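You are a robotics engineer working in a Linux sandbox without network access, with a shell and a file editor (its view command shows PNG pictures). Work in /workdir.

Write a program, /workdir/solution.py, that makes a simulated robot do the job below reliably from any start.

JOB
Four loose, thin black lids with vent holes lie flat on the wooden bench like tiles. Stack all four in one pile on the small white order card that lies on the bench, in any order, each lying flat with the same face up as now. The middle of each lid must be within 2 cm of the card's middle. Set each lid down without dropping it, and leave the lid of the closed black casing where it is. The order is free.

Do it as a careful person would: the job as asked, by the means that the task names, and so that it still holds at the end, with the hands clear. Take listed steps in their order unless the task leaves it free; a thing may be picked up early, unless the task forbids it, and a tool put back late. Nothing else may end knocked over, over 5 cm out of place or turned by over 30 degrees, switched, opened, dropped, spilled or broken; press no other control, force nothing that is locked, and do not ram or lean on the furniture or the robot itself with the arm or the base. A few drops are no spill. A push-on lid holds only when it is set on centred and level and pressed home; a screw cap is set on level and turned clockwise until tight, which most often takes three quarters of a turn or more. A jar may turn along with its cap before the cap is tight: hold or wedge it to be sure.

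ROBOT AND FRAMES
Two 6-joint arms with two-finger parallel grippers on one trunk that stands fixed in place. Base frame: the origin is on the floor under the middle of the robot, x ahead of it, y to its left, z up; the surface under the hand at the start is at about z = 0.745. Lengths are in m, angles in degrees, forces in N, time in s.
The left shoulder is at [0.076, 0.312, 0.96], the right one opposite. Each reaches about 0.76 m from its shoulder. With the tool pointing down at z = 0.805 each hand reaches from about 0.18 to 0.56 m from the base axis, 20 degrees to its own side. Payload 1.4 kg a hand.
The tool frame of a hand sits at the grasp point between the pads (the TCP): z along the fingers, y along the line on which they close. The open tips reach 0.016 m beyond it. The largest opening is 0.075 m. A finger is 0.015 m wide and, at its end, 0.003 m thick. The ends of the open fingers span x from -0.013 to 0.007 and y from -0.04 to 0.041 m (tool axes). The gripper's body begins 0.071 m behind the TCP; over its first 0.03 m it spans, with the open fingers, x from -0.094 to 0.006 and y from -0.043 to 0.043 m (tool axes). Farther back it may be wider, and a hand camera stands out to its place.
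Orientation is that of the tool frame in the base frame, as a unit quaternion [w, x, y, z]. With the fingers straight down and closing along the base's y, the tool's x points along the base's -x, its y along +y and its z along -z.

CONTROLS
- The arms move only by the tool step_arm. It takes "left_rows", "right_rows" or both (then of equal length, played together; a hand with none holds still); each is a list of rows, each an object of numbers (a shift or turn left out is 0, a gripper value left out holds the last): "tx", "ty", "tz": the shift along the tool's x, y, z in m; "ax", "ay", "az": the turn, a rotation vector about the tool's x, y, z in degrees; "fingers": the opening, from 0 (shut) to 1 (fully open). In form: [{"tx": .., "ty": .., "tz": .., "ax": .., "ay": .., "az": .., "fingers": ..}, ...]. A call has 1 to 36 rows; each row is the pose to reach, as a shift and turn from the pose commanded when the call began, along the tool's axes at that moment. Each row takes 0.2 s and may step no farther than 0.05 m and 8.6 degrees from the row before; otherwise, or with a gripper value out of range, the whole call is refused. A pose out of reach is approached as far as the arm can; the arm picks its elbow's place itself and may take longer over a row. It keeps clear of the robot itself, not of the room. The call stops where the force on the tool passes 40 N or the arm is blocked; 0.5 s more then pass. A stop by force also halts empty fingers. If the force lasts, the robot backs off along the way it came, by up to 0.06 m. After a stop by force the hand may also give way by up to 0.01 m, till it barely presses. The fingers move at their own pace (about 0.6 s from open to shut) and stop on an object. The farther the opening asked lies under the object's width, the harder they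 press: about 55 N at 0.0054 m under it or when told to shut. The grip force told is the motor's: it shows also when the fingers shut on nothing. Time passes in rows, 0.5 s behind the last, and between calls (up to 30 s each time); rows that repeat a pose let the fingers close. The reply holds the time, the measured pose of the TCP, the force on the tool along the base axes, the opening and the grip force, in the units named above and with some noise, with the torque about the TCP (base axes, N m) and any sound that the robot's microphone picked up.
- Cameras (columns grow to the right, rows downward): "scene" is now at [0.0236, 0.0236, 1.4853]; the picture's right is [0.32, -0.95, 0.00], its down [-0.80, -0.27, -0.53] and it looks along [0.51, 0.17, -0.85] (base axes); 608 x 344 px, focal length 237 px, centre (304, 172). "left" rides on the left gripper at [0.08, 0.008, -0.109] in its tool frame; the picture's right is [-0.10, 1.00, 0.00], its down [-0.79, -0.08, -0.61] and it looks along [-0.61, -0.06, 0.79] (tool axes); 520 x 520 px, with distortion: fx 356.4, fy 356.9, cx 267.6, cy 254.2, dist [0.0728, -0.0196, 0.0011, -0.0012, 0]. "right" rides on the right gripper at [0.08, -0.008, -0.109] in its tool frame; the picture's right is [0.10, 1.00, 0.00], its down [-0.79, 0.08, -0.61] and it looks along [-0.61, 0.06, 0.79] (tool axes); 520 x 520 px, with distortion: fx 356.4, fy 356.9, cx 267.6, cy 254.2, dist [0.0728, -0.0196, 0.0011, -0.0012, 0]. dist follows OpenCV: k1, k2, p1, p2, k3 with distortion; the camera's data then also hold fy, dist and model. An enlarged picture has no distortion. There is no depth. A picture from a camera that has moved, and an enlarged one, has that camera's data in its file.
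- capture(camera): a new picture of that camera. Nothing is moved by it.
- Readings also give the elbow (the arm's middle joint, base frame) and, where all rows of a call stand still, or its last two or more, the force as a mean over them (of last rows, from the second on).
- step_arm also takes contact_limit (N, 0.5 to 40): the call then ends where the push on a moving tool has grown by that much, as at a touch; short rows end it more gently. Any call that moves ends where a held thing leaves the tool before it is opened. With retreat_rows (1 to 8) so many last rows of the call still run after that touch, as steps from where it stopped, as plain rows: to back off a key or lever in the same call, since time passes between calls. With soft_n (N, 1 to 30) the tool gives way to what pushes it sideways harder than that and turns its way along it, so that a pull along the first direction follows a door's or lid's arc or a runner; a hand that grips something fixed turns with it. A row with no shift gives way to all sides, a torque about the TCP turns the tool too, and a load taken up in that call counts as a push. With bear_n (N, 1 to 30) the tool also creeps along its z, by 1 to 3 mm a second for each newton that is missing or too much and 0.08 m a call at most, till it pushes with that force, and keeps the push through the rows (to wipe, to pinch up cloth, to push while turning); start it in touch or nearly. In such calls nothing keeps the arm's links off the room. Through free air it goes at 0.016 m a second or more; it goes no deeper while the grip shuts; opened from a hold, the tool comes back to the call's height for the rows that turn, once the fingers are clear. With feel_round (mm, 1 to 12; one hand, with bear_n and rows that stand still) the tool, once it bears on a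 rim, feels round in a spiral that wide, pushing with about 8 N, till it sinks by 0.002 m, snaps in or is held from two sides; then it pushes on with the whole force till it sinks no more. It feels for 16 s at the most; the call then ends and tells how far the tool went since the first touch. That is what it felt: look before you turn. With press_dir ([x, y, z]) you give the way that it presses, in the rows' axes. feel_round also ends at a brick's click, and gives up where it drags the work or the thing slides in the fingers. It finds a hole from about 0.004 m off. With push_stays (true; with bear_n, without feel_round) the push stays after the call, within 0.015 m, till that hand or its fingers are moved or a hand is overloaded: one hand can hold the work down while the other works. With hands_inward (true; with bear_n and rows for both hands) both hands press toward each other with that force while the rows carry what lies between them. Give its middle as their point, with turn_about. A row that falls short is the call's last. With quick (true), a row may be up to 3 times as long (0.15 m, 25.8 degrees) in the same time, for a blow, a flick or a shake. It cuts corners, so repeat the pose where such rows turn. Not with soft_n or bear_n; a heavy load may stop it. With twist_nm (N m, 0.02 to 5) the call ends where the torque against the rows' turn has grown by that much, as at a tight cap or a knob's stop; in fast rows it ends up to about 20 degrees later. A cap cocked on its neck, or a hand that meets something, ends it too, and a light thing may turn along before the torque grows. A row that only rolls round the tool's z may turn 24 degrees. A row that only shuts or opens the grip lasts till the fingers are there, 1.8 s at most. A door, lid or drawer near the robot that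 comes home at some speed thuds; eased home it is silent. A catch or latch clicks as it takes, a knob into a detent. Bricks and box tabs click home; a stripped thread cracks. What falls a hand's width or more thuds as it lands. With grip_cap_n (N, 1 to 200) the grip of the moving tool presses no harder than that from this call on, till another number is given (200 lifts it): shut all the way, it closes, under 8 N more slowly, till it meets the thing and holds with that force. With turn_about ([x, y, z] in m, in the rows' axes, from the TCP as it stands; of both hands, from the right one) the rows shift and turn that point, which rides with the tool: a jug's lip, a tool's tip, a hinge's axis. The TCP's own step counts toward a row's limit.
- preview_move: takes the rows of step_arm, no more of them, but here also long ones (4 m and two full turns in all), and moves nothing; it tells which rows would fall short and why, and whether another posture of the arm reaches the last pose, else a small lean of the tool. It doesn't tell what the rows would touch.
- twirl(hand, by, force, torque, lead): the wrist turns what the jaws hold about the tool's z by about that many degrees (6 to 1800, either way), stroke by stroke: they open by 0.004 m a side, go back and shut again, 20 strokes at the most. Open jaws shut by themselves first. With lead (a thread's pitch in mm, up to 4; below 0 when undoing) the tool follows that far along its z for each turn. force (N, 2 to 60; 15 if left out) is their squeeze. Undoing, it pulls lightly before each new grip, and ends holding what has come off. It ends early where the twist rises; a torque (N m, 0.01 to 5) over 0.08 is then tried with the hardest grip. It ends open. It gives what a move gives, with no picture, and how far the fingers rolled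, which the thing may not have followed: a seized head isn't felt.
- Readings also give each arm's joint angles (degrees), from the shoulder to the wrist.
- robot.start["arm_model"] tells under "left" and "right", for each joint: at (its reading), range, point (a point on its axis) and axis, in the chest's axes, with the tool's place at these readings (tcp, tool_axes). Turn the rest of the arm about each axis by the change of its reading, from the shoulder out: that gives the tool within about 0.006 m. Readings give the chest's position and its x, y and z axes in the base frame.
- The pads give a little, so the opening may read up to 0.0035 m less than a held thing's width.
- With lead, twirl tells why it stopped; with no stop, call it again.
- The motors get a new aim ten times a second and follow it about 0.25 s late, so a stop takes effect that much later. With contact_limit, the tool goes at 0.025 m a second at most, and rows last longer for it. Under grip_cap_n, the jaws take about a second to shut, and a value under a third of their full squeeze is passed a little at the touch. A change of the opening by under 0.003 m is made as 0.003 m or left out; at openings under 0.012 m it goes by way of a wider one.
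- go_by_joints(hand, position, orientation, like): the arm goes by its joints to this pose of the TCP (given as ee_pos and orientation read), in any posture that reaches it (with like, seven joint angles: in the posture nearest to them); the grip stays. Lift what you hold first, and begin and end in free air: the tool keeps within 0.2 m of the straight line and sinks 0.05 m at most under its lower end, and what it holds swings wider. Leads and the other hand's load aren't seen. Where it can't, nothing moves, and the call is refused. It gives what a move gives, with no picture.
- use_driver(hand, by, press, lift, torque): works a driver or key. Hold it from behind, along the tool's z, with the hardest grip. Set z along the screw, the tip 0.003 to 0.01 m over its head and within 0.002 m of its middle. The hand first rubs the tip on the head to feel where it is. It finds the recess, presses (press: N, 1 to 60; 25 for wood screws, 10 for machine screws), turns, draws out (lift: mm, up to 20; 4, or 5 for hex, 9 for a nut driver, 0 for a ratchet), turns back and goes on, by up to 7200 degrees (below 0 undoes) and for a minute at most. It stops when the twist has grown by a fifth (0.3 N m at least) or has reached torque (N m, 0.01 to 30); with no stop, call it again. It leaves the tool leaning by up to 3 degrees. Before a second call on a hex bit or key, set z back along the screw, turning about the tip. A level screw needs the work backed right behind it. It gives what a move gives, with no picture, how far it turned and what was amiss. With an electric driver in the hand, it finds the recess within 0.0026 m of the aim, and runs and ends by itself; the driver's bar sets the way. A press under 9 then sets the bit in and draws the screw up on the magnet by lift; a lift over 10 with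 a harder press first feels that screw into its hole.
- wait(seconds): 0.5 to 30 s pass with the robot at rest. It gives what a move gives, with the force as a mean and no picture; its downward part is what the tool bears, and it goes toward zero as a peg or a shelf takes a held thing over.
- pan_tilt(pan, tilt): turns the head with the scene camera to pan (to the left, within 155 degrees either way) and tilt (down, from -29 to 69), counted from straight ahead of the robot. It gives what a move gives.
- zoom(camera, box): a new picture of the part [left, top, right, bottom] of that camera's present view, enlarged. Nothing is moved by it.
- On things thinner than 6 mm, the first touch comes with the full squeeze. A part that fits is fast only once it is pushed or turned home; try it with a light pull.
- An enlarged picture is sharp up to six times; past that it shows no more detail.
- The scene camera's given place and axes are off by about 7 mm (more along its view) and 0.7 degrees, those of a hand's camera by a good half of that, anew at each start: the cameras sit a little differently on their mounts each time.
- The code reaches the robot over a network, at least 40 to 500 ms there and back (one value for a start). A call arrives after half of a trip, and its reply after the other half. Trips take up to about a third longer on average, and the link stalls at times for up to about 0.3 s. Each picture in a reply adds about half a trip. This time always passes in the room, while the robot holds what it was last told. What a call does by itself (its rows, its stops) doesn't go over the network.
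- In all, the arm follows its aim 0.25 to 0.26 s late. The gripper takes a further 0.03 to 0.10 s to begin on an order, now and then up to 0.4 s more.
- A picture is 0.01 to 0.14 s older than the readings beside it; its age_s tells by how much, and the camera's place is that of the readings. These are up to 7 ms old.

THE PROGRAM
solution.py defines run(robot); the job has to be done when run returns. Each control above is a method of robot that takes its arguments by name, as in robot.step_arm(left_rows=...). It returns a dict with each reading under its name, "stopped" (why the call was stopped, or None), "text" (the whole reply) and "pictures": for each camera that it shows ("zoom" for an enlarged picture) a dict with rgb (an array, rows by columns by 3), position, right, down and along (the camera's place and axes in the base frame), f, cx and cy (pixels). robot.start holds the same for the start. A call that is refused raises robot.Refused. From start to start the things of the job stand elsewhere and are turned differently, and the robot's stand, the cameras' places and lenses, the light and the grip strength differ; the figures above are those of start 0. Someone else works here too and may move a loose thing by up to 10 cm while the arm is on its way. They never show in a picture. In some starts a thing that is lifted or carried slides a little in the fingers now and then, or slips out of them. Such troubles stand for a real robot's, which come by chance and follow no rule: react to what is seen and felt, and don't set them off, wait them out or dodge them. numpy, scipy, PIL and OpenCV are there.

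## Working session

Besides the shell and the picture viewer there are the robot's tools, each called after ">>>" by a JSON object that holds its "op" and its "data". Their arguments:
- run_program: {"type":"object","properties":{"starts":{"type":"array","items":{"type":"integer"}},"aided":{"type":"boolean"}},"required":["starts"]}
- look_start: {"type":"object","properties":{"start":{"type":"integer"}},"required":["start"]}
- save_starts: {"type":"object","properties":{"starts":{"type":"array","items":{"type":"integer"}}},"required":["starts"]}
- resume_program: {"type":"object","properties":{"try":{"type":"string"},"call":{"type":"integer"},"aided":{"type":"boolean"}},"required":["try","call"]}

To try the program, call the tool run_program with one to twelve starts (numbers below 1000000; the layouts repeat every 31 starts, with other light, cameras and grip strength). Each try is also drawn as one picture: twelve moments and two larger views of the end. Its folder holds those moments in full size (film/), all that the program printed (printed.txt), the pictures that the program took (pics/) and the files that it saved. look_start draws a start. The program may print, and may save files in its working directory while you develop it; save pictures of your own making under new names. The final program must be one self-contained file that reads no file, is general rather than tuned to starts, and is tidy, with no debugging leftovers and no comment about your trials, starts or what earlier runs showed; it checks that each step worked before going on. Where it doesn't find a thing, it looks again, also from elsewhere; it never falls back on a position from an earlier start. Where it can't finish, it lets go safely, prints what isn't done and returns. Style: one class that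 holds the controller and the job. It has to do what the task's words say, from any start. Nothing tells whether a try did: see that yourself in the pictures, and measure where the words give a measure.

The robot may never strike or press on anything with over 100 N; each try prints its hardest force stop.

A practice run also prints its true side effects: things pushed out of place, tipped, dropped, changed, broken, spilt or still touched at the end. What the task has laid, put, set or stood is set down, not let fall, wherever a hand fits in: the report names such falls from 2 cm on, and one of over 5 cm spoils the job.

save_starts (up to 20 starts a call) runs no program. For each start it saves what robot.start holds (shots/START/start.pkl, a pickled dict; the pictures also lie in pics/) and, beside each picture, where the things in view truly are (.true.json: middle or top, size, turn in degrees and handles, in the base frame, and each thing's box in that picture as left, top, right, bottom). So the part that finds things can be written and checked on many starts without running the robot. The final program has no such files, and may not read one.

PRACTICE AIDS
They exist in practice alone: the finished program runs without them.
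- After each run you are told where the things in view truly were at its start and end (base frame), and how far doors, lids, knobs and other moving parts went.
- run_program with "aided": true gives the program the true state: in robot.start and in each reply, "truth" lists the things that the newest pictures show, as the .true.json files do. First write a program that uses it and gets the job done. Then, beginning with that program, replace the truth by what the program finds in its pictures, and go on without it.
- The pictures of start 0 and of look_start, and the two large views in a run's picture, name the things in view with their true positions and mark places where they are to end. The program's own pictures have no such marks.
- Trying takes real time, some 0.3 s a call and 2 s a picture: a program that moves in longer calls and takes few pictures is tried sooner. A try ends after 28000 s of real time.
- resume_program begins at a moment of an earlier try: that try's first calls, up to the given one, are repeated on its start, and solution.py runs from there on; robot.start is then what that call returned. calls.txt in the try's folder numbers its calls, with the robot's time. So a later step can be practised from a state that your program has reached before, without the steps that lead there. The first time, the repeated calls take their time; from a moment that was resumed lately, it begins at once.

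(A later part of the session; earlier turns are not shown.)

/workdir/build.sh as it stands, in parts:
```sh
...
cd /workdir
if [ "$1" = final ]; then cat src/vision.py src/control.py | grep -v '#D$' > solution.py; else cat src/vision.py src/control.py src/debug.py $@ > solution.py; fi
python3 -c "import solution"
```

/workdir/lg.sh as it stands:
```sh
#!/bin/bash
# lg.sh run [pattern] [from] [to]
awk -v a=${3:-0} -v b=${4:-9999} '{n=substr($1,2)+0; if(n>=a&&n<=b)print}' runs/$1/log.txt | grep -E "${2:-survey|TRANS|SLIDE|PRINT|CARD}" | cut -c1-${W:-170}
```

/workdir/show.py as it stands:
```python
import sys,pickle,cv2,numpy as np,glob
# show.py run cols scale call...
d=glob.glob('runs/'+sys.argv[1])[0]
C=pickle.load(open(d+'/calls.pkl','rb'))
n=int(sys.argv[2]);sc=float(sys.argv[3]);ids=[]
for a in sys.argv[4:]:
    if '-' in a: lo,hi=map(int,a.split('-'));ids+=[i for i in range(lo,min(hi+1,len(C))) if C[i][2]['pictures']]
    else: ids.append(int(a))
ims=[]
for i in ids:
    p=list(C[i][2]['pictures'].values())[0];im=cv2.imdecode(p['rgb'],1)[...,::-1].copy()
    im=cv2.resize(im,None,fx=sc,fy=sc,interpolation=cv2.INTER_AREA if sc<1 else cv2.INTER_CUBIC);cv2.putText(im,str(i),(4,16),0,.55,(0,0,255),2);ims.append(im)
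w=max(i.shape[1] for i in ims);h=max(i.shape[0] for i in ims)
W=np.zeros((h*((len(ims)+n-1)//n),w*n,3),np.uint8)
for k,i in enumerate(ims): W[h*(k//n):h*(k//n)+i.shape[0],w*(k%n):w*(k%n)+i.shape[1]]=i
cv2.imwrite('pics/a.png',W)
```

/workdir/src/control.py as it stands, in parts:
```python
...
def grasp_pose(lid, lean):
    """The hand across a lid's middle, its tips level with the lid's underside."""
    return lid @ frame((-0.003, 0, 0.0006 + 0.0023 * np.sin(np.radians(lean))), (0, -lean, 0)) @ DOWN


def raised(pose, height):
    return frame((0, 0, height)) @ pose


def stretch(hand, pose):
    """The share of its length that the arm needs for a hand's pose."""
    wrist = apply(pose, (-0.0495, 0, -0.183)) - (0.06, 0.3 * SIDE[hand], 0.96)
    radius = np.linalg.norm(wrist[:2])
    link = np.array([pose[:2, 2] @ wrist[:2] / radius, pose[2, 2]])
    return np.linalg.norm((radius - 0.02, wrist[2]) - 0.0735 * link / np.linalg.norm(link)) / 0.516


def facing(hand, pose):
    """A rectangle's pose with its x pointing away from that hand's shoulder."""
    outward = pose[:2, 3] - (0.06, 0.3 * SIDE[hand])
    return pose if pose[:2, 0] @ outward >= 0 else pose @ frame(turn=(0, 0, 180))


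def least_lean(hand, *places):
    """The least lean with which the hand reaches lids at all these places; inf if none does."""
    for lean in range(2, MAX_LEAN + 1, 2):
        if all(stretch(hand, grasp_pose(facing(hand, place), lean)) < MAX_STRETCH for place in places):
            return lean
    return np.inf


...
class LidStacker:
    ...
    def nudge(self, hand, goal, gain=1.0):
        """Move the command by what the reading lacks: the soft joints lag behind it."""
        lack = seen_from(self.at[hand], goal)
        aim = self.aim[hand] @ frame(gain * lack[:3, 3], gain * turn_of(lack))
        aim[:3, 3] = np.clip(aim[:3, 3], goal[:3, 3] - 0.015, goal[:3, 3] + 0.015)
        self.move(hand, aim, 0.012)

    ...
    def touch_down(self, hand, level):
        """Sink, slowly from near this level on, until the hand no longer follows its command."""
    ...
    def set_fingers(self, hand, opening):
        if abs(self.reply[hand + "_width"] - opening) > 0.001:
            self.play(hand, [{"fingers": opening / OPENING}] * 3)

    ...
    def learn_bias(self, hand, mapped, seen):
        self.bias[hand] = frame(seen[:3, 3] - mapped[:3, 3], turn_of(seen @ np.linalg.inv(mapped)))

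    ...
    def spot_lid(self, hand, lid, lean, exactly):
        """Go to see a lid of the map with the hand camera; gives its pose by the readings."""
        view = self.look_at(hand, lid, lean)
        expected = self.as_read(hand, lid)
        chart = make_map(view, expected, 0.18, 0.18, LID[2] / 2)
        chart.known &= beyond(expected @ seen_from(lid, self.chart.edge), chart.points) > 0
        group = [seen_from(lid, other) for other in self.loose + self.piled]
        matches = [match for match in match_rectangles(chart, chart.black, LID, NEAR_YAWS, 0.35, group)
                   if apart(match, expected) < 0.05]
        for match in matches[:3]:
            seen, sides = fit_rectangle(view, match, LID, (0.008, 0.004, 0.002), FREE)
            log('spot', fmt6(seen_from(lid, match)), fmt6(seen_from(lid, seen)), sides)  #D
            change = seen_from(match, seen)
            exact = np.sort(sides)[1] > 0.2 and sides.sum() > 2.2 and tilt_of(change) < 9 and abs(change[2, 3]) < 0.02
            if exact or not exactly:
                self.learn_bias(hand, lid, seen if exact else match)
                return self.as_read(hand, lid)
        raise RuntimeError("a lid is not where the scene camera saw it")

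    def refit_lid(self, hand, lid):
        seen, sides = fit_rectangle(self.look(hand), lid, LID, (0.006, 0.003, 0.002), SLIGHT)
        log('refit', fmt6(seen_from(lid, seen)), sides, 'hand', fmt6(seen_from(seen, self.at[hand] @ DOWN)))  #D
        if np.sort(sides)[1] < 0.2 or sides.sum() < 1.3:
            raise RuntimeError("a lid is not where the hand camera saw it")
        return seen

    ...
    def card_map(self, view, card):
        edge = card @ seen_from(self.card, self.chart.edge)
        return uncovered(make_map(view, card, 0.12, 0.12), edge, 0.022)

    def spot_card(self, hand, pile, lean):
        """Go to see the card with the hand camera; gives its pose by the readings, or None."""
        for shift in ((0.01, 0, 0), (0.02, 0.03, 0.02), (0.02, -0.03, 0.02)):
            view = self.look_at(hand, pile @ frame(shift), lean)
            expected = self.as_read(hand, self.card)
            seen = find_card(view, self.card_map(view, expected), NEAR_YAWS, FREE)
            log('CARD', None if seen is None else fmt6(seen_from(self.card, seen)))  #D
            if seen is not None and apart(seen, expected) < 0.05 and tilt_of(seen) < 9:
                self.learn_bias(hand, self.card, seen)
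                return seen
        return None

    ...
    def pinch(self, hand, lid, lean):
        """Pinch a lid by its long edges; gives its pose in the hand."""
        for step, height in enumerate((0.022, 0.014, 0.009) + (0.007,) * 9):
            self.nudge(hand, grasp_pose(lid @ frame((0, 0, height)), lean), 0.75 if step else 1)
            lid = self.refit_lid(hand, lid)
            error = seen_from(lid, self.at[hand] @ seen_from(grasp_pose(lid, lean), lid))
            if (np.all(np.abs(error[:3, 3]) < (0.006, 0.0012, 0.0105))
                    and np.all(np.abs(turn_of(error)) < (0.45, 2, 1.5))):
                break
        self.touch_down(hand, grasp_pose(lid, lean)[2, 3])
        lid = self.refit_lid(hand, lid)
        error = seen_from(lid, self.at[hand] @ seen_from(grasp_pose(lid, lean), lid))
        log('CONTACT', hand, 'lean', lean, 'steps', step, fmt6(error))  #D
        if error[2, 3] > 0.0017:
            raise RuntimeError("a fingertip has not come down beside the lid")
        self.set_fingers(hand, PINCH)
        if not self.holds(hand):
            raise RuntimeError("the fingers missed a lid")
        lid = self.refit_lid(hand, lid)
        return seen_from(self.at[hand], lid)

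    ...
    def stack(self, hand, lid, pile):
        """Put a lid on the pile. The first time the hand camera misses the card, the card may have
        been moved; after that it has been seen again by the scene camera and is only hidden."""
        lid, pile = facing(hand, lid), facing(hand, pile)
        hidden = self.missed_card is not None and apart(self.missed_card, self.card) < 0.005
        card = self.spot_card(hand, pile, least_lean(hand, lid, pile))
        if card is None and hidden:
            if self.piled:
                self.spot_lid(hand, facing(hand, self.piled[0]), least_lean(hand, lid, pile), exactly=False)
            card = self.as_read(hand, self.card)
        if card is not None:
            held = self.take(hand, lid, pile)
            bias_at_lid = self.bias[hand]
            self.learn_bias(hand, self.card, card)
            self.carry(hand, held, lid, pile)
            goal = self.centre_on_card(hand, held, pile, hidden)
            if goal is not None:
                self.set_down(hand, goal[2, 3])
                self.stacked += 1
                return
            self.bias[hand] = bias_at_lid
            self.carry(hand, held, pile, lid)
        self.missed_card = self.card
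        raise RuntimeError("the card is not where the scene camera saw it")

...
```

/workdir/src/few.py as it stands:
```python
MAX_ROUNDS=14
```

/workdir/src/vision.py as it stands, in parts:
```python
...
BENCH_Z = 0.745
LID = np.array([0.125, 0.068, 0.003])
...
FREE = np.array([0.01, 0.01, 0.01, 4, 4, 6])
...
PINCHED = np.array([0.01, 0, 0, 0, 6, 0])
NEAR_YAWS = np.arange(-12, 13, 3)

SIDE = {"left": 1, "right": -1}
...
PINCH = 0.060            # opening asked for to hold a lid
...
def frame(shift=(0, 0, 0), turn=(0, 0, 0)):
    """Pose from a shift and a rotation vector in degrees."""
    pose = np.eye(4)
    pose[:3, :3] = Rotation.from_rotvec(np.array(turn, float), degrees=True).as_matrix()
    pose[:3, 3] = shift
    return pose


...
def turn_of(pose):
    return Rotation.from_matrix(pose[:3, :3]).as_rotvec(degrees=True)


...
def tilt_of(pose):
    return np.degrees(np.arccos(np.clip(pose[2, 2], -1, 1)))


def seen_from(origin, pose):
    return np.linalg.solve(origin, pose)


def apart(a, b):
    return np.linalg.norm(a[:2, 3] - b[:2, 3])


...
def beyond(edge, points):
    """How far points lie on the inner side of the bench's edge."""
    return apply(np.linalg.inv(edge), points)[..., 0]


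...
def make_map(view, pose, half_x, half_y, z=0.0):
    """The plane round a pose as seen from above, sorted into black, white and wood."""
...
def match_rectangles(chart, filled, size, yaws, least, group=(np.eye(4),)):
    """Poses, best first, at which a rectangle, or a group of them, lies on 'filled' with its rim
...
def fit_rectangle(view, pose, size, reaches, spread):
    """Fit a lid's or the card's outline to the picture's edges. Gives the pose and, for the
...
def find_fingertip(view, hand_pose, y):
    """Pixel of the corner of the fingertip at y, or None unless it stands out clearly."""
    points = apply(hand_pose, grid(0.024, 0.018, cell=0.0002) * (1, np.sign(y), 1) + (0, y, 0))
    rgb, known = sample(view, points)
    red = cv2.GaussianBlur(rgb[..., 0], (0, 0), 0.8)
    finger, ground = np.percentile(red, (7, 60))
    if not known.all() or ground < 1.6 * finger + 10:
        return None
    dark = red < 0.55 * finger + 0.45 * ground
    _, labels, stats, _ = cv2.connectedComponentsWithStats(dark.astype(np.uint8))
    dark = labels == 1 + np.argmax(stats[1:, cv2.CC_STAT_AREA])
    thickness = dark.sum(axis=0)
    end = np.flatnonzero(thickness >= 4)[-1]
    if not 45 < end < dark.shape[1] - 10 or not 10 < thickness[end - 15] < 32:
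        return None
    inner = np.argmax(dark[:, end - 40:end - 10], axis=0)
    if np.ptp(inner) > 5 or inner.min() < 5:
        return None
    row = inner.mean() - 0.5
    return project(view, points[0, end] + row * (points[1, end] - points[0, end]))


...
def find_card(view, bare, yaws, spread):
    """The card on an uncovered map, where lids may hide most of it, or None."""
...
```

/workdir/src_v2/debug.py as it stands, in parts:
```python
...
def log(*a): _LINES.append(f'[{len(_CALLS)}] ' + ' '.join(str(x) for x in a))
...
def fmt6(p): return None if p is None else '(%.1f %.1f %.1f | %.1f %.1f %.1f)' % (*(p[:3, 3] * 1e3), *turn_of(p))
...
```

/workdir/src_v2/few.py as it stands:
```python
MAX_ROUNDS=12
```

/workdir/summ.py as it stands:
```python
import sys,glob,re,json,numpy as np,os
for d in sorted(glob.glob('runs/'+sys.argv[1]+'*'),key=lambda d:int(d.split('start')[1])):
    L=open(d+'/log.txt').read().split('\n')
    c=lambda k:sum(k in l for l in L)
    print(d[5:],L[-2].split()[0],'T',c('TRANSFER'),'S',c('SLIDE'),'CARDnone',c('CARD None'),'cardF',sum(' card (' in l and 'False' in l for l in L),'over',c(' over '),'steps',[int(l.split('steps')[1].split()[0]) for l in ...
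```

View /workdir/pics/a.png

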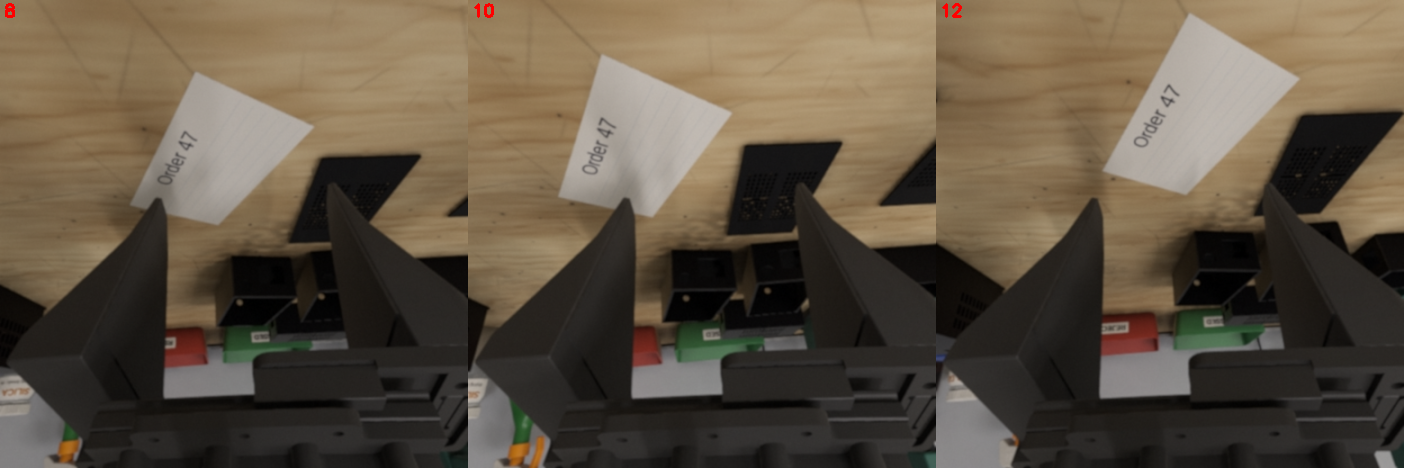

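```bash
cd /workdir && python3 - <<'E'
s=open('src/vision.py').read()
s=s.replace('''NEAR_YAWS = np.arange(-12, 13, 3)
''','''
# By a hand's readings, a thing may be turned and raised this much from where it is expected.
NEAR_YAWS = np.arange(-12, 13, 3)
NEAR_HEIGHTS = (0, 0.01, -0.01, 0.02, -0.02)
''')
open('src/vision.py','w').write(s)
s=open('src/control.py').read()
s=s.replace('''    """A rectangle's pose with its x pointing away from that hand's shoulder."""
    outward = pose[:2, 3] - (0.06, 0.3 * SIDE[hand])
''','''    """A rectangle's pose with its x pointing ahead and away from that hand's shoulder."""
    outward = pose[:2, 3] - (-0.5, 0.3 * SIDE[hand])
''')
a=s.index('        chart = make_map(view, expected, 0.18');b=s.index('        raise RuntimeError("a lid is not where the scene')
s=s[:a]+'''        group = [seen_from(lid, other) for other in self.loose + self.piled]
        rough = []
        for height in NEAR_HEIGHTS:
            chart = make_map(view, raised(expected, height), 0.18, 0.18, LID[2] / 2)
            chart.known &= beyond(expected @ seen_from(lid, self.chart.edge), chart.points) > 0
            matches = [match for match in match_rectangles(chart, chart.black, LID, NEAR_YAWS, 0.35, group)
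                       if apart(match, expected) < 0.05]
            rough += matches
            for match in matches[:2]:
                seen, sides = fit_rectangle(view, match, LID, (0.008, 0.004, 0.002), FREE)
                log('spot', height, fmt6(seen_from(lid, match)), fmt6(seen_from(lid, seen)), sides)  #D
                if np.sort(sides)[1] > 0.2 and sides.sum() > 2.2 and plausible(seen, expected):
                    self.learn_bias(hand, lid, seen)
                    return seen
        if rough and not exactly:
            return rough[0]
'''+s[b:]
a=s.index('            seen = find_card(view, self.card_map');b=s.index('        return None\n\n    def refit_card')
s=s[:a]+'''            for height in NEAR_HEIGHTS:
                seen = find_card(view, self.card_map(view, raised(expected, height)), NEAR_YAWS, FREE)
                log('CARD', None if seen is None else fmt6(seen_from(self.card, seen)), height)  #D
                if seen is not None and plausible(seen, expected):
                    self.learn_bias(hand, self.card, seen)
                    return seen
'''+s[b:]
s=s.replace('''def stretch(hand''','''def grasp_error(hand_pose, lid, lean):
    """The shift and turn by which a hand is off its grasp, in the lid's axes."""
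    error = seen_from(lid, hand_pose @ seen_from(grasp_pose(lid, lean), lid))
    return error[:3, 3], turn_of(error)


def plausible(seen, expected):
    """Whether the errors of the map and the readings can account for where a thing is seen."""
    return apart(seen, expected) < 0.05 and abs(seen[2, 3] - BENCH_Z) < 0.03 and tilt_of(seen) < 10


def stretch(hand''')
a=s.index('        for step, height in enumerate((0.022');b=s.index('        self.set_fingers(hand, PINCH)')
s=s[:a]+'''        height = 0.022
        for step in range(16):
            self.nudge(hand, grasp_pose(lid @ frame((0, 0, height)), lean), 0.75 if step else 1)
            lid = self.refit_lid(hand, lid)
            (x, y, z), turn = grasp_error(self.at[hand], lid, lean)
            slack = 1.4 if z < 0.0025 else max(1, z / 0.008)
            if np.any(np.abs((x, y, *turn)) > slack * np.array([0.008, 0.002, 0.7, 2, 1.5])):
                height = max(z - 0.002, 0.008)
            elif z < 0.0025:
                break
            else:
                height = z / 2 - 0.002
        self.touch_down(hand, grasp_pose(lid, lean)[2, 3])
        lid = self.refit_lid(hand, lid)
        (x, y, z), turn = grasp_error(self.at[hand], lid, lean)
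        log('CONTACT', hand, 'lean', lean, 'steps', step, fmt6(frame((x, y, z), turn)))  #D
        if z > (0.0015 if abs(y) > 0.003 else 0.003):
            raise RuntimeError("a fingertip has not come down beside the lid")
'''+s[b:]
s=s.replace('''            if self.piled:
                self.spot_lid(hand, facing(hand, self.piled[0]), least_lean(hand, lid, pile), exactly=False)
''','''            if self.piled:
                top = facing(hand, self.piled[0])
                self.learn_bias(hand, top, self.spot_lid(hand, top, least_lean(hand, lid, pile), exactly=False))
''')
open('src/control.py','w').write(s)
E
bash build.sh src/few.py
```

```text
(no output)
```

>>> {"op": "run_program", "data": {"starts": [31,35,38,40,42,44,45,46,49,50,62,63]}}

```text
start 31: the program ran to its end; ended at 210 s after 170 calls; force stops 0; side effects: none; picture: runs/012_start31/film.png
truly, at the start (base frame, m): vented lid middle [0.53, 0.279, 0.747], turned -89.0 degrees; job card middle [0.442, 0.065, 0.745], turned -19.0 degrees; vented lid middle [0.497, 0.189, 0.747], turned -89.0 degrees; vented lid middle [0.369, -0.07, 0.747], turned -89.0 degrees; vented lid middle [0.389, -0.243, 0.747], turned -89.0 degrees; prepared casing middle [0.661, 0.471, 0.768], turned -1.0 degrees; first brass insert of the left prepared casing middle [0.684, 0.511, 0.76], slid to 0.0 (shut 0.0, open 0.005); parts scale middle [0.651, 0.711, 0.754], turned -89.0 degrees; small casing middle [0.685, 0.067, 0.768], turned -98.0 degrees; top tool cabinet drawer middle [0.471, 0.522, 0.525], slid to 0.0 (shut 0.0, open 0.335)
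truly, at the end (base frame, m): vented lid middle [0.445, 0.061, 0.754], turned -76.0 degrees; job card middle [0.442, 0.065, 0.745], turned -19.0 degrees; vented lid middle [0.444, 0.063, 0.747], turned -76.0 degrees; vented lid middle [0.445, 0.061, 0.75], turned -76.0 degrees; vented lid middle [0.441, 0.065, 0.757], turned -76.0 degrees; parts scale tare button middle [0.566, 0.654, 0.764], slid to -0.0 (shut 0.0, open 0.002)
truly, parts that move: first brass insert of the left prepared casing slides from 0 (shut) to 5 (open) mm: 0 at the start, 0 to 0 on the way, 0 at the end; top tool cabinet drawer slides from 0 (shut) to 335 (open) mm: 0 at the start, 0 to 0 on the way, 0 at the end; parts scale tare button slides from 0 (shut) to 2 (open) mm: -0 at the start, -0 to -0 on the way, -0 at the end; press power switch turns from -12 (shut) to 12 (open) degrees: -12 at the start, -12 to -12 on the way, -12 at the end
All four lids are stacked on the card.

start 35: the program ran to its end; ended at 247 s after 162 calls; force stops 0; side effects: none; picture: runs/012_start35/film.png
truly, at the start (base frame, m): vented lid middle [0.528, 0.18, 0.747], turned -96.0 degrees; job card middle [0.497, -0.063, 0.745], turned 147.0 degrees; vented lid middle [0.557, 0.04, 0.747], turned -96.0 degrees; vented lid middle [0.392, -0.229, 0.747], turned -96.0 degrees; vented lid middle [0.385, -0.328, 0.747], turned -96.0 degrees
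truly, at the end (base frame, m): vented lid middle [0.496, -0.066, 0.754], turned -88.0 degrees; job card middle [0.497, -0.063, 0.745], turned 147.0 degrees; vented lid middle [0.495, -0.064, 0.747], turned -87.0 degrees; vented lid middle [0.498, -0.061, 0.75], turned -88.0 degrees; vented lid middle [0.496, -0.063, 0.757], turned -87.0 degrees
truly, parts that move: parts scale tare button slides from 0 (shut) to 2 (open) mm: -0 at the start, -0 to -0 on the way, -0 at the end; top tool cabinet drawer slides from 0 (shut) to 335 (open) mm: 0 at the start, 0 to 0 on the way, 0 at the end; press power switch turns from -12 (shut) to 12 (open) degrees: -12 at the start, -12 to -12 on the way, -12 at the end
All four lids are stacked on the card.

start 38: the program ran to its end; ended at 227 s after 159 calls; force stops 0; side effects: none; picture: runs/012_start38/film.png
truly, at the start (base frame, m): vented lid middle [0.515, 0.289, 0.747], turned -90.0 degrees; job card middle [0.416, 0.03, 0.745], turned 158.0 degrees; vented lid middle [0.526, 0.176, 0.747], turned -90.0 degrees; vented lid middle [0.427, -0.179, 0.747], turned -90.0 degrees; vented lid middle [0.411, -0.282, 0.747], turned -90.0 degrees; rough large casing middle [0.716, -0.315, 0.785], turned 93.0 degrees; small casing middle [0.705, 0.156, 0.768], turned -86.0 degrees
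truly, at the end (base frame, m): vented lid middle [0.415, 0.029, 0.754], turned -76.0 degrees; job card middle [0.416, 0.03, 0.745], turned 158.0 degrees; vented lid middle [0.419, 0.027, 0.747], turned -77.0 degrees; vented lid middle [0.414, 0.029, 0.75], turned -77.0 degrees; vented lid middle [0.416, 0.031, 0.757], turned -77.0 degrees
truly, parts that move: top tool cabinet drawer slides from 0 (shut) to 335 (open) mm: 0 at the start, 0 to 0 on the way, 0 at the end; parts scale tare button slides from 0 (shut) to 2 (open) mm: -0 at the start, -0 to -0 on the way, -0 at the end; press power switch turns from -12 (shut) to 12 (open) degrees: -12 at the start, -12 to -12 on the way, -12 at the end; second tool cabinet drawer slides from 0 (shut) to 335 (open) mm: 0 at the start, 0 to 0 on the way, 0 at the end
All four lids are stacked on the card.

start 40: the program ran to its end; ended at 224 s after 161 calls; force stops 0; side effects: none; picture: runs/012_start40/film.png
truly, at the start (base frame, m): vented lid middle [0.572, 0.247, 0.747], turned -90.0 degrees; job card middle [0.447, 0.014, 0.745], turned -18.0 degrees; vented lid middle [0.427, 0.132, 0.747], turned -90.0 degrees; vented lid middle [0.437, -0.171, 0.747], turned -90.0 degrees; vented lid middle [0.498, -0.353, 0.747], turned -90.0 degrees; prepared casing middle [0.731, 0.468, 0.768], turned -2.0 degrees; rough large casing middle [0.751, -0.308, 0.785], turned 93.0 degrees
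truly, at the end (base frame, m): vented lid middle [0.447, 0.014, 0.754], turned -74.0 degrees; job card middle [0.447, 0.014, 0.745], turned -18.0 degrees; vented lid middle [0.447, 0.013, 0.747], turned -73.0 degrees; vented lid middle [0.448, 0.016, 0.75], turned -73.0 degrees; vented lid middle [0.448, 0.016, 0.757], turned -73.0 degrees
truly, parts that move: top tool cabinet drawer slides from 0 (shut) to 335 (open) mm: 0 at the start, 0 to 0 on the way, 0 at the end; parts scale tare button slides from 0 (shut) to 2 (open) mm: -0 at the start, -0 to -0 on the way, -0 at the end; press power switch turns from -12 (shut) to 12 (open) degrees: -12 at the start, -12 to -12 on the way, -12 at the end
All four lids are stacked on the card.

start 42: the program ran to its end; ended at 221 s after 160 calls; force stops 0; side effects: none; picture: runs/012_start42/film.png
truly, at the start (base frame, m): vented lid middle [0.461, 0.234, 0.747], turned -94.0 degrees; job card middle [0.354, 0.026, 0.745], turned 81.0 degrees; vented lid middle [0.48, 0.092, 0.747], turned -94.0 degrees; vented lid middle [0.393, -0.16, 0.747], turned -94.0 degrees; vented lid middle [0.352, -0.308, 0.747], turned -94.0 degrees; rough large casing middle [0.66, -0.341, 0.785], turned 89.0 degrees
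truly, at the end (base frame, m): vented lid middle [0.352, 0.031, 0.754], turned -89.0 degrees; job card middle [0.354, 0.026, 0.745], turned 81.0 degrees; vented lid middle [0.358, 0.022, 0.747], turned -90.0 degrees; vented lid middle [0.354, 0.026, 0.75], turned -90.0 degrees; vented lid middle [0.352, 0.025, 0.757], turned -90.0 degrees
truly, parts that move: parts scale tare button slides from 0 (shut) to 2 (open) mm: -0 at the start, -0 to -0 on the way, -0 at the end; top tool cabinet drawer slides from 0 (shut) to 335 (open) mm: 0 at the start, 0 to 0 on the way, 0 at the end; press power switch turns from -12 (shut) to 12 (open) degrees: -12 at the start, -12 to -12 on the way, -12 at the end
All four lids are stacked on the card.

start 44: the program ran to its end; ended at 253 s after 176 calls; force stops 0; side effects: none; picture: runs/012_start44/film.png
truly, at the start (base frame, m): vented lid middle [0.525, 0.255, 0.747], turned -91.0 degrees; job card middle [0.458, 0.015, 0.745], turned -89.0 degrees; vented lid middle [0.515, 0.181, 0.747], turned -91.0 degrees; vented lid middle [0.425, -0.198, 0.747], turned -91.0 degrees; vented lid middle [0.385, -0.386, 0.747], turned -91.0 degrees; rough large casing middle [0.704, -0.325, 0.785], turned 92.0 degrees; small casing middle [0.711, 0.045, 0.768], turned -100.0 degrees
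truly, at the end (base frame, m): vented lid middle [0.456, 0.016, 0.757], turned -90.0 degrees; job card middle [0.458, 0.015, 0.745], turned -89.0 degrees; vented lid middle [0.456, 0.016, 0.754], turned -90.0 degrees; vented lid middle [0.457, 0.016, 0.747], turned -90.0 degrees; vented lid middle [0.459, 0.016, 0.75], turned -90.0 degrees
truly, parts that move: top tool cabinet drawer slides from 0 (shut) to 335 (open) mm: 0 at the start, 0 to 0 on the way, 0 at the end; parts scale tare button slides from 0 (shut) to 2 (open) mm: -0 at the start, -0 to -0 on the way, -0 at the end; press power switch turns from -12 (shut) to 12 (open) degrees: -12 at the start, -12 to -12 on the way, -12 at the end
All four lids are stacked on the card.

start 45: the program ran to its end; ended at 218 s after 156 calls; force stops 0; side effects: none; picture: runs/012_start45/film.png
truly, at the start (base frame, m): vented lid middle [0.497, 0.176, 0.747], turned -96.0 degrees; job card middle [0.463, -0.068, 0.745], turned -125.0 degrees; vented lid middle [0.483, 0.049, 0.747], turned -96.0 degrees; vented lid middle [0.394, -0.187, 0.747], turned -96.0 degrees; vented lid middle [0.385, -0.42, 0.747], turned -96.0 degrees; rough large casing middle [0.673, -0.392, 0.785], turned 87.0 degrees
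truly, at the end (base frame, m): vented lid middle [0.462, -0.072, 0.754], turned -107.0 degrees; job card middle [0.463, -0.068, 0.745], turned -126.0 degrees; vented lid middle [0.465, -0.072, 0.747], turned -105.0 degrees; vented lid middle [0.461, -0.067, 0.75], turned -106.0 degrees; vented lid middle [0.463, -0.067, 0.757], turned -106.0 degrees
truly, parts that move: parts scale tare button slides from 0 (shut) to 2 (open) mm: -0 at the start, -0 to -0 on the way, -0 at the end; top tool cabinet drawer slides from 0 (shut) to 335 (open) mm: 0 at the start, 0 to 0 on the way, 0 at the end; press power switch turns from -12 (shut) to 12 (open) degrees: -12 at the start, -12 to -12 on the way, -12 at the end
All four lids are stacked on the card.

start 46: the program ran to its end; ended at 202 s after 160 calls; force stops 0; side effects: none; picture: runs/012_start46/film.png
truly, at the start (base frame, m): vented lid middle [0.549, 0.26, 0.747], turned -96.0 degrees; job card middle [0.45, -0.05, 0.745], turned 126.0 degrees; vented lid middle [0.507, 0.065, 0.747], turned -96.0 degrees; vented lid middle [0.46, -0.197, 0.747], turned -96.0 degrees; vented lid middle [0.331, -0.447, 0.747], turned -96.0 degrees; rough large casing middle [0.642, -0.397, 0.785], turned 87.0 degrees; small casing middle [0.676, -0.028, 0.768], turned -105.0 degrees; parts scale tare button middle [0.629, 0.569, 0.764], slid to -0.0 (shut 0.0, open 0.002); sanding block middle [0.593, -0.573, 0.76], turned -11.0 degrees
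truly, at the end (base frame, m): vented lid middle [0.448, -0.055, 0.754], turned -90.0 degrees; job card middle [0.45, -0.05, 0.745], turned 126.0 degrees; vented lid middle [0.452, -0.053, 0.747], turned -90.0 degrees; vented lid middle [0.449, -0.049, 0.75], turned -90.0 degrees; vented lid middle [0.449, -0.052, 0.757], turned -90.0 degrees
truly, parts that move: parts scale tare button slides from 0 (shut) to 2 (open) mm: -0 at the start, -0 to -0 on the way, -0 at the end; top tool cabinet drawer slides from 0 (shut) to 335 (open) mm: 0 at the start, 0 to 0 on the way, 0 at the end; press power switch turns from -12 (shut) to 12 (open) degrees: -12 at the start, -12 to -12 on the way, -12 at the end; second tool cabinet drawer slides from 0 (shut) to 335 (open) mm: 0 at the start, 0 to 0 on the way, 0 at the end
All four lids are stacked on the card.

start 49: the program ran to its end; ended at 229 s after 173 calls; force stops 0; side effects: none; picture: runs/012_start49/film.png
truly, at the start (base frame, m): vented lid middle [0.515, 0.223, 0.747], turned -90.0 degrees; job card middle [0.466, 0.019, 0.745], turned 135.0 degrees; vented lid middle [0.462, 0.145, 0.747], turned -90.0 degrees; vented lid middle [0.494, -0.165, 0.747], turned -90.0 degrees; vented lid middle [0.474, -0.27, 0.747], turned -90.0 degrees; parts scale tare button middle [0.62, 0.634, 0.764], slid to -0.0 (shut 0.0, open 0.002); prepared casing middle [0.71, 0.449, 0.768], turned -2.0 degrees; parts scale middle [0.706, 0.689, 0.754], turned -90.0 degrees
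truly, at the end (base frame, m): vented lid middle [0.464, 0.018, 0.754], turned -90.0 degrees; job card middle [0.466, 0.019, 0.745], turned 135.0 degrees; vented lid middle [0.466, 0.018, 0.747], turned -90.0 degrees; vented lid middle [0.467, 0.024, 0.75], turned -91.0 degrees; vented lid middle [0.469, 0.02, 0.757], turned -90.0 degrees
truly, parts that move: parts scale tare button slides from 0 (shut) to 2 (open) mm: -0 at the start, -0 to -0 on the way, -0 at the end; top tool cabinet drawer slides from 0 (shut) to 335 (open) mm: 0 at the start, 0 to 0 on the way, 0 at the end; press power switch turns from -12 (shut) to 12 (open) degrees: -12 at the start, -12 to -12 on the way, -12 at the end
All four lids are stacked on the card.

start 50: the program ran to its end; ended at 255 s after 267 calls; force stops 0; side effects: none; picture: runs/012_start50/film.png
truly, at the start (base frame, m): vented lid middle [0.511, 0.335, 0.747], turned -87.0 degrees; job card middle [0.388, 0.119, 0.745], turned 106.0 degrees; vented lid middle [0.426, 0.247, 0.747], turned -87.0 degrees; vented lid middle [0.502, -0.012, 0.747], turned -87.0 degrees; vented lid middle [0.458, -0.156, 0.747], turned -87.0 degrees
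truly, at the end (base frame, m): vented lid middle [0.511, 0.335, 0.747], turned -87.0 degrees; job card middle [0.388, 0.119, 0.745], turned 106.0 degrees; vented lid middle [0.426, 0.247, 0.747], turned -87.0 degrees; vented lid middle [0.502, -0.012, 0.747], turned -87.0 degrees; vented lid middle [0.458, -0.156, 0.747], turned -87.0 degrees; prepared casing middle [0.655, 0.532, 0.768], turned 1.0 degrees; prepared casing middle [0.667, 0.383, 0.768], turned 6.0 degrees; first brass insert of the right prepared casing middle [0.685, 0.425, 0.76], slid to 0.0 (shut 0.0, open 0.005); top tool cabinet drawer middle [0.463, 0.578, 0.525], slid to 0.0 (shut 0.0, open 0.335); small casing middle [0.675, 0.228, 0.768], turned -83.0 degrees; parts scale middle [0.638, 0.772, 0.754], turned -87.0 degrees; press power switch middle [0.833, 0.373, 0.79], turned to -12.0 degrees (shut -12.0, open 12.0); small casing middle [0.69, 0.129, 0.768], turned -96.0 degrees
truly, parts that move: top tool cabinet drawer slides from 0 (shut) to 335 (open) mm: 0 at the start, 0 to 0 on the way, 0 at the end; press power switch turns from -12 (shut) to 12 (open) degrees: -12 at the start, -12 to -12 on the way, -12 at the end; first brass insert of the right prepared casing slides from 0 (shut) to 5 (open) mm: 0 at the start, 0 to 0 on the way, 0 at the end
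Trouble: the left camera does not show the fingertips clearly.
Trouble: the left camera does not show the fingertips clearly.
Trouble: the left camera does not show the fingertips clearly.
Trouble: the left camera does not show the fingertips clearly.
Trouble: the left camera does not show the fingertips clearly.
Trouble: the left camera does not show the fingertips clearly.
Trouble: the left camera does not show the fingertips clearly.
Trouble: the left camera does not show the fingertips clearly.
Trouble: the left camera does not show the fingertips clearly.
Trouble: the left camera does not show the fingertips clearly.
Trouble: the left camera does not show the fingertips clearly.
Trouble: the left camera does not show the fingertips clearly.
Trouble: the left camera does not show the fingertips clearly.
Trouble: the left camera does not show the fingertips clearly.
Not done: only 0 of the four lids are known to be stacked on the card.

start 62: the program ran to its end; ended at 276 s after 162 calls; force stops 0; side effects: none; picture: runs/012_start62/film.png
truly, at the start (base frame, m): vented lid middle [0.53, 0.279, 0.747], turned -89.0 degrees; job card middle [0.442, 0.065, 0.745], turned -19.0 degrees; vented lid middle [0.497, 0.189, 0.747], turned -89.0 degrees; vented lid middle [0.369, -0.07, 0.747], turned -89.0 degrees; vented lid middle [0.389, -0.243, 0.747], turned -89.0 degrees
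truly, at the end (base frame, m): vented lid middle [0.446, 0.059, 0.754], turned -75.0 degrees; job card middle [0.442, 0.065, 0.745], turned -19.0 degrees; vented lid middle [0.446, 0.06, 0.747], turned -75.0 degrees; vented lid middle [0.445, 0.063, 0.75], turned -75.0 degrees; vented lid middle [0.441, 0.064, 0.757], turned -75.0 degrees; parts scale tare button middle [0.566, 0.654, 0.764], slid to -0.0 (shut 0.0, open 0.002)
truly, parts that move: parts scale tare button slides from 0 (shut) to 2 (open) mm: -0 at the start, -0 to -0 on the way, -0 at the end; top tool cabinet drawer slides from 0 (shut) to 335 (open) mm: 0 at the start, 0 to 0 on the way, 0 at the end; press power switch turns from -12 (shut) to 12 (open) degrees: -12 at the start, -12 to -12 on the way, -12 at the end
All four lids are stacked on the card.

start 63: the program ran to its end; ended at 241 s after 159 calls; force stops 0; side effects: none; picture: runs/012_start63/film.png
truly, at the start (base frame, m): vented lid middle [0.444, 0.189, 0.747], turned -90.0 degrees; job card middle [0.443, 0.003, 0.745], turned 0.0 degrees; vented lid middle [0.425, 0.082, 0.747], turned -90.0 degrees; vented lid middle [0.38, -0.113, 0.747], turned -90.0 degrees; vented lid middle [0.374, -0.215, 0.747], turned -90.0 degrees; small casing middle [0.654, 0.132, 0.768], turned -86.0 degrees; prepared casing middle [0.655, 0.287, 0.768], turned 3.0 degrees; small casing middle [0.663, 0.032, 0.768], turned -99.0 degrees; prepared casing middle [0.651, 0.437, 0.768], turned -2.0 degrees
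truly, at the end (base frame, m): vented lid middle [0.442, 0.003, 0.754], turned -127.0 degrees; job card middle [0.443, 0.003, 0.745], turned 0.0 degrees; vented lid middle [0.443, 0.001, 0.747], turned -127.0 degrees; vented lid middle [0.443, 0.003, 0.75], turned -126.0 degrees; vented lid middle [0.445, 0.005, 0.757], turned -126.0 degrees; parts scale tare button middle [0.561, 0.622, 0.764], slid to -0.0 (shut 0.0, open 0.002)
truly, parts that move: parts scale tare button slides from 0 (shut) to 2 (open) mm: -0 at the start, -0 to -0 on the way, -0 at the end; top tool cabinet drawer slides from 0 (shut) to 335 (open) mm: 0 at the start, 0 to 0 on the way, 0 at the end; press power switch turns from -12 (shut) to 12 (open) degrees: -12 at the start, -12 to -12 on the way, -12 at the end
All four lids are stacked on the card.
```

```bash
cd /workdir && python3 summ.py 012 | cut -c1-150; ./lg.sh 012_start50 mount 0 25; python3 show.py 012_start50 3 1 6 8 10
```

```text
012_start31 [170] T 4 S 0 CARDnone 0 cardF 0 over 9 steps [4, 4, 9, 4] lean [2, 2, 2, 16] []
012_start35 [162] T 4 S 0 CARDnone 1 cardF 0 over 12 steps [5, 4, 6, 4] lean [30, 6, 28, 8] []
012_start38 [159] T 4 S 0 CARDnone 0 cardF 0 over 11 steps [3, 6, 4, 5] lean [6, 8, 2, 8] []
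012_start40 [161] T 4 S 0 CARDnone 0 cardF 0 over 11 steps [4, 4, 4, 4] lean [2, 6, 10, 6] []
012_start42 [160] T 4 S 0 CARDnone 0 cardF 0 over 11 steps [7, 5, 4, 4] lean [2, 2, 2, 2] []
012_start44 [176] T 4 S 1 CARDnone 0 cardF 0 over 11 steps [5, 4, 4, 6] lean [8, 8, 10, 8] []
012_start45 [156] T 4 S 0 CARDnone 0 cardF 0 over 12 steps [4, 4, 4, 4] lean [20, 2, 22, 2] []
012_start46 [160] T 4 S 0 CARDnone 0 cardF 0 over 11 steps [6, 5, 4, 3] lean [14, 2, 14, 2] []
012_start49 [173] T 4 S 0 CARDnone 0 cardF 0 over 12 steps [5, 5, 4, 6] lean [6, 12, 6, 12] []
012_start50 [267] T 0 S 0 CARDnone 0 cardF 0 over 0 steps [] lean [] ['Trouble: the left camera does not show t', 'Trouble: the left camera does not s
012_start62 [162] T 4 S 0 CARDnone 0 cardF 0 over 9 steps [4, 6, 4, 4] lean [2, 2, 2, 14] []
012_start63 [159] T 4 S 0 CARDnone 0 cardF 0 over 12 steps [4, 4, 4, 4] lean [4, 2, 6, 2] []
[6] mount left [0.38 0.39 0.75] None
[8] mount left [0.38 0.42 0.75] None
[10] mount left [0.35 0.39 0.75] None
[12] mount left [0.38 0.45 0.75] None
[14] mount left [0.35 0.42 0.75] None
[16] mount left [0.45 0.48 0.75] None
[18] mount left [0.42 0.47 0.75] None
[20] mount left [0.48 0.48 0.75] None
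[25] mount left [0.38 0.39 0.75] None
```

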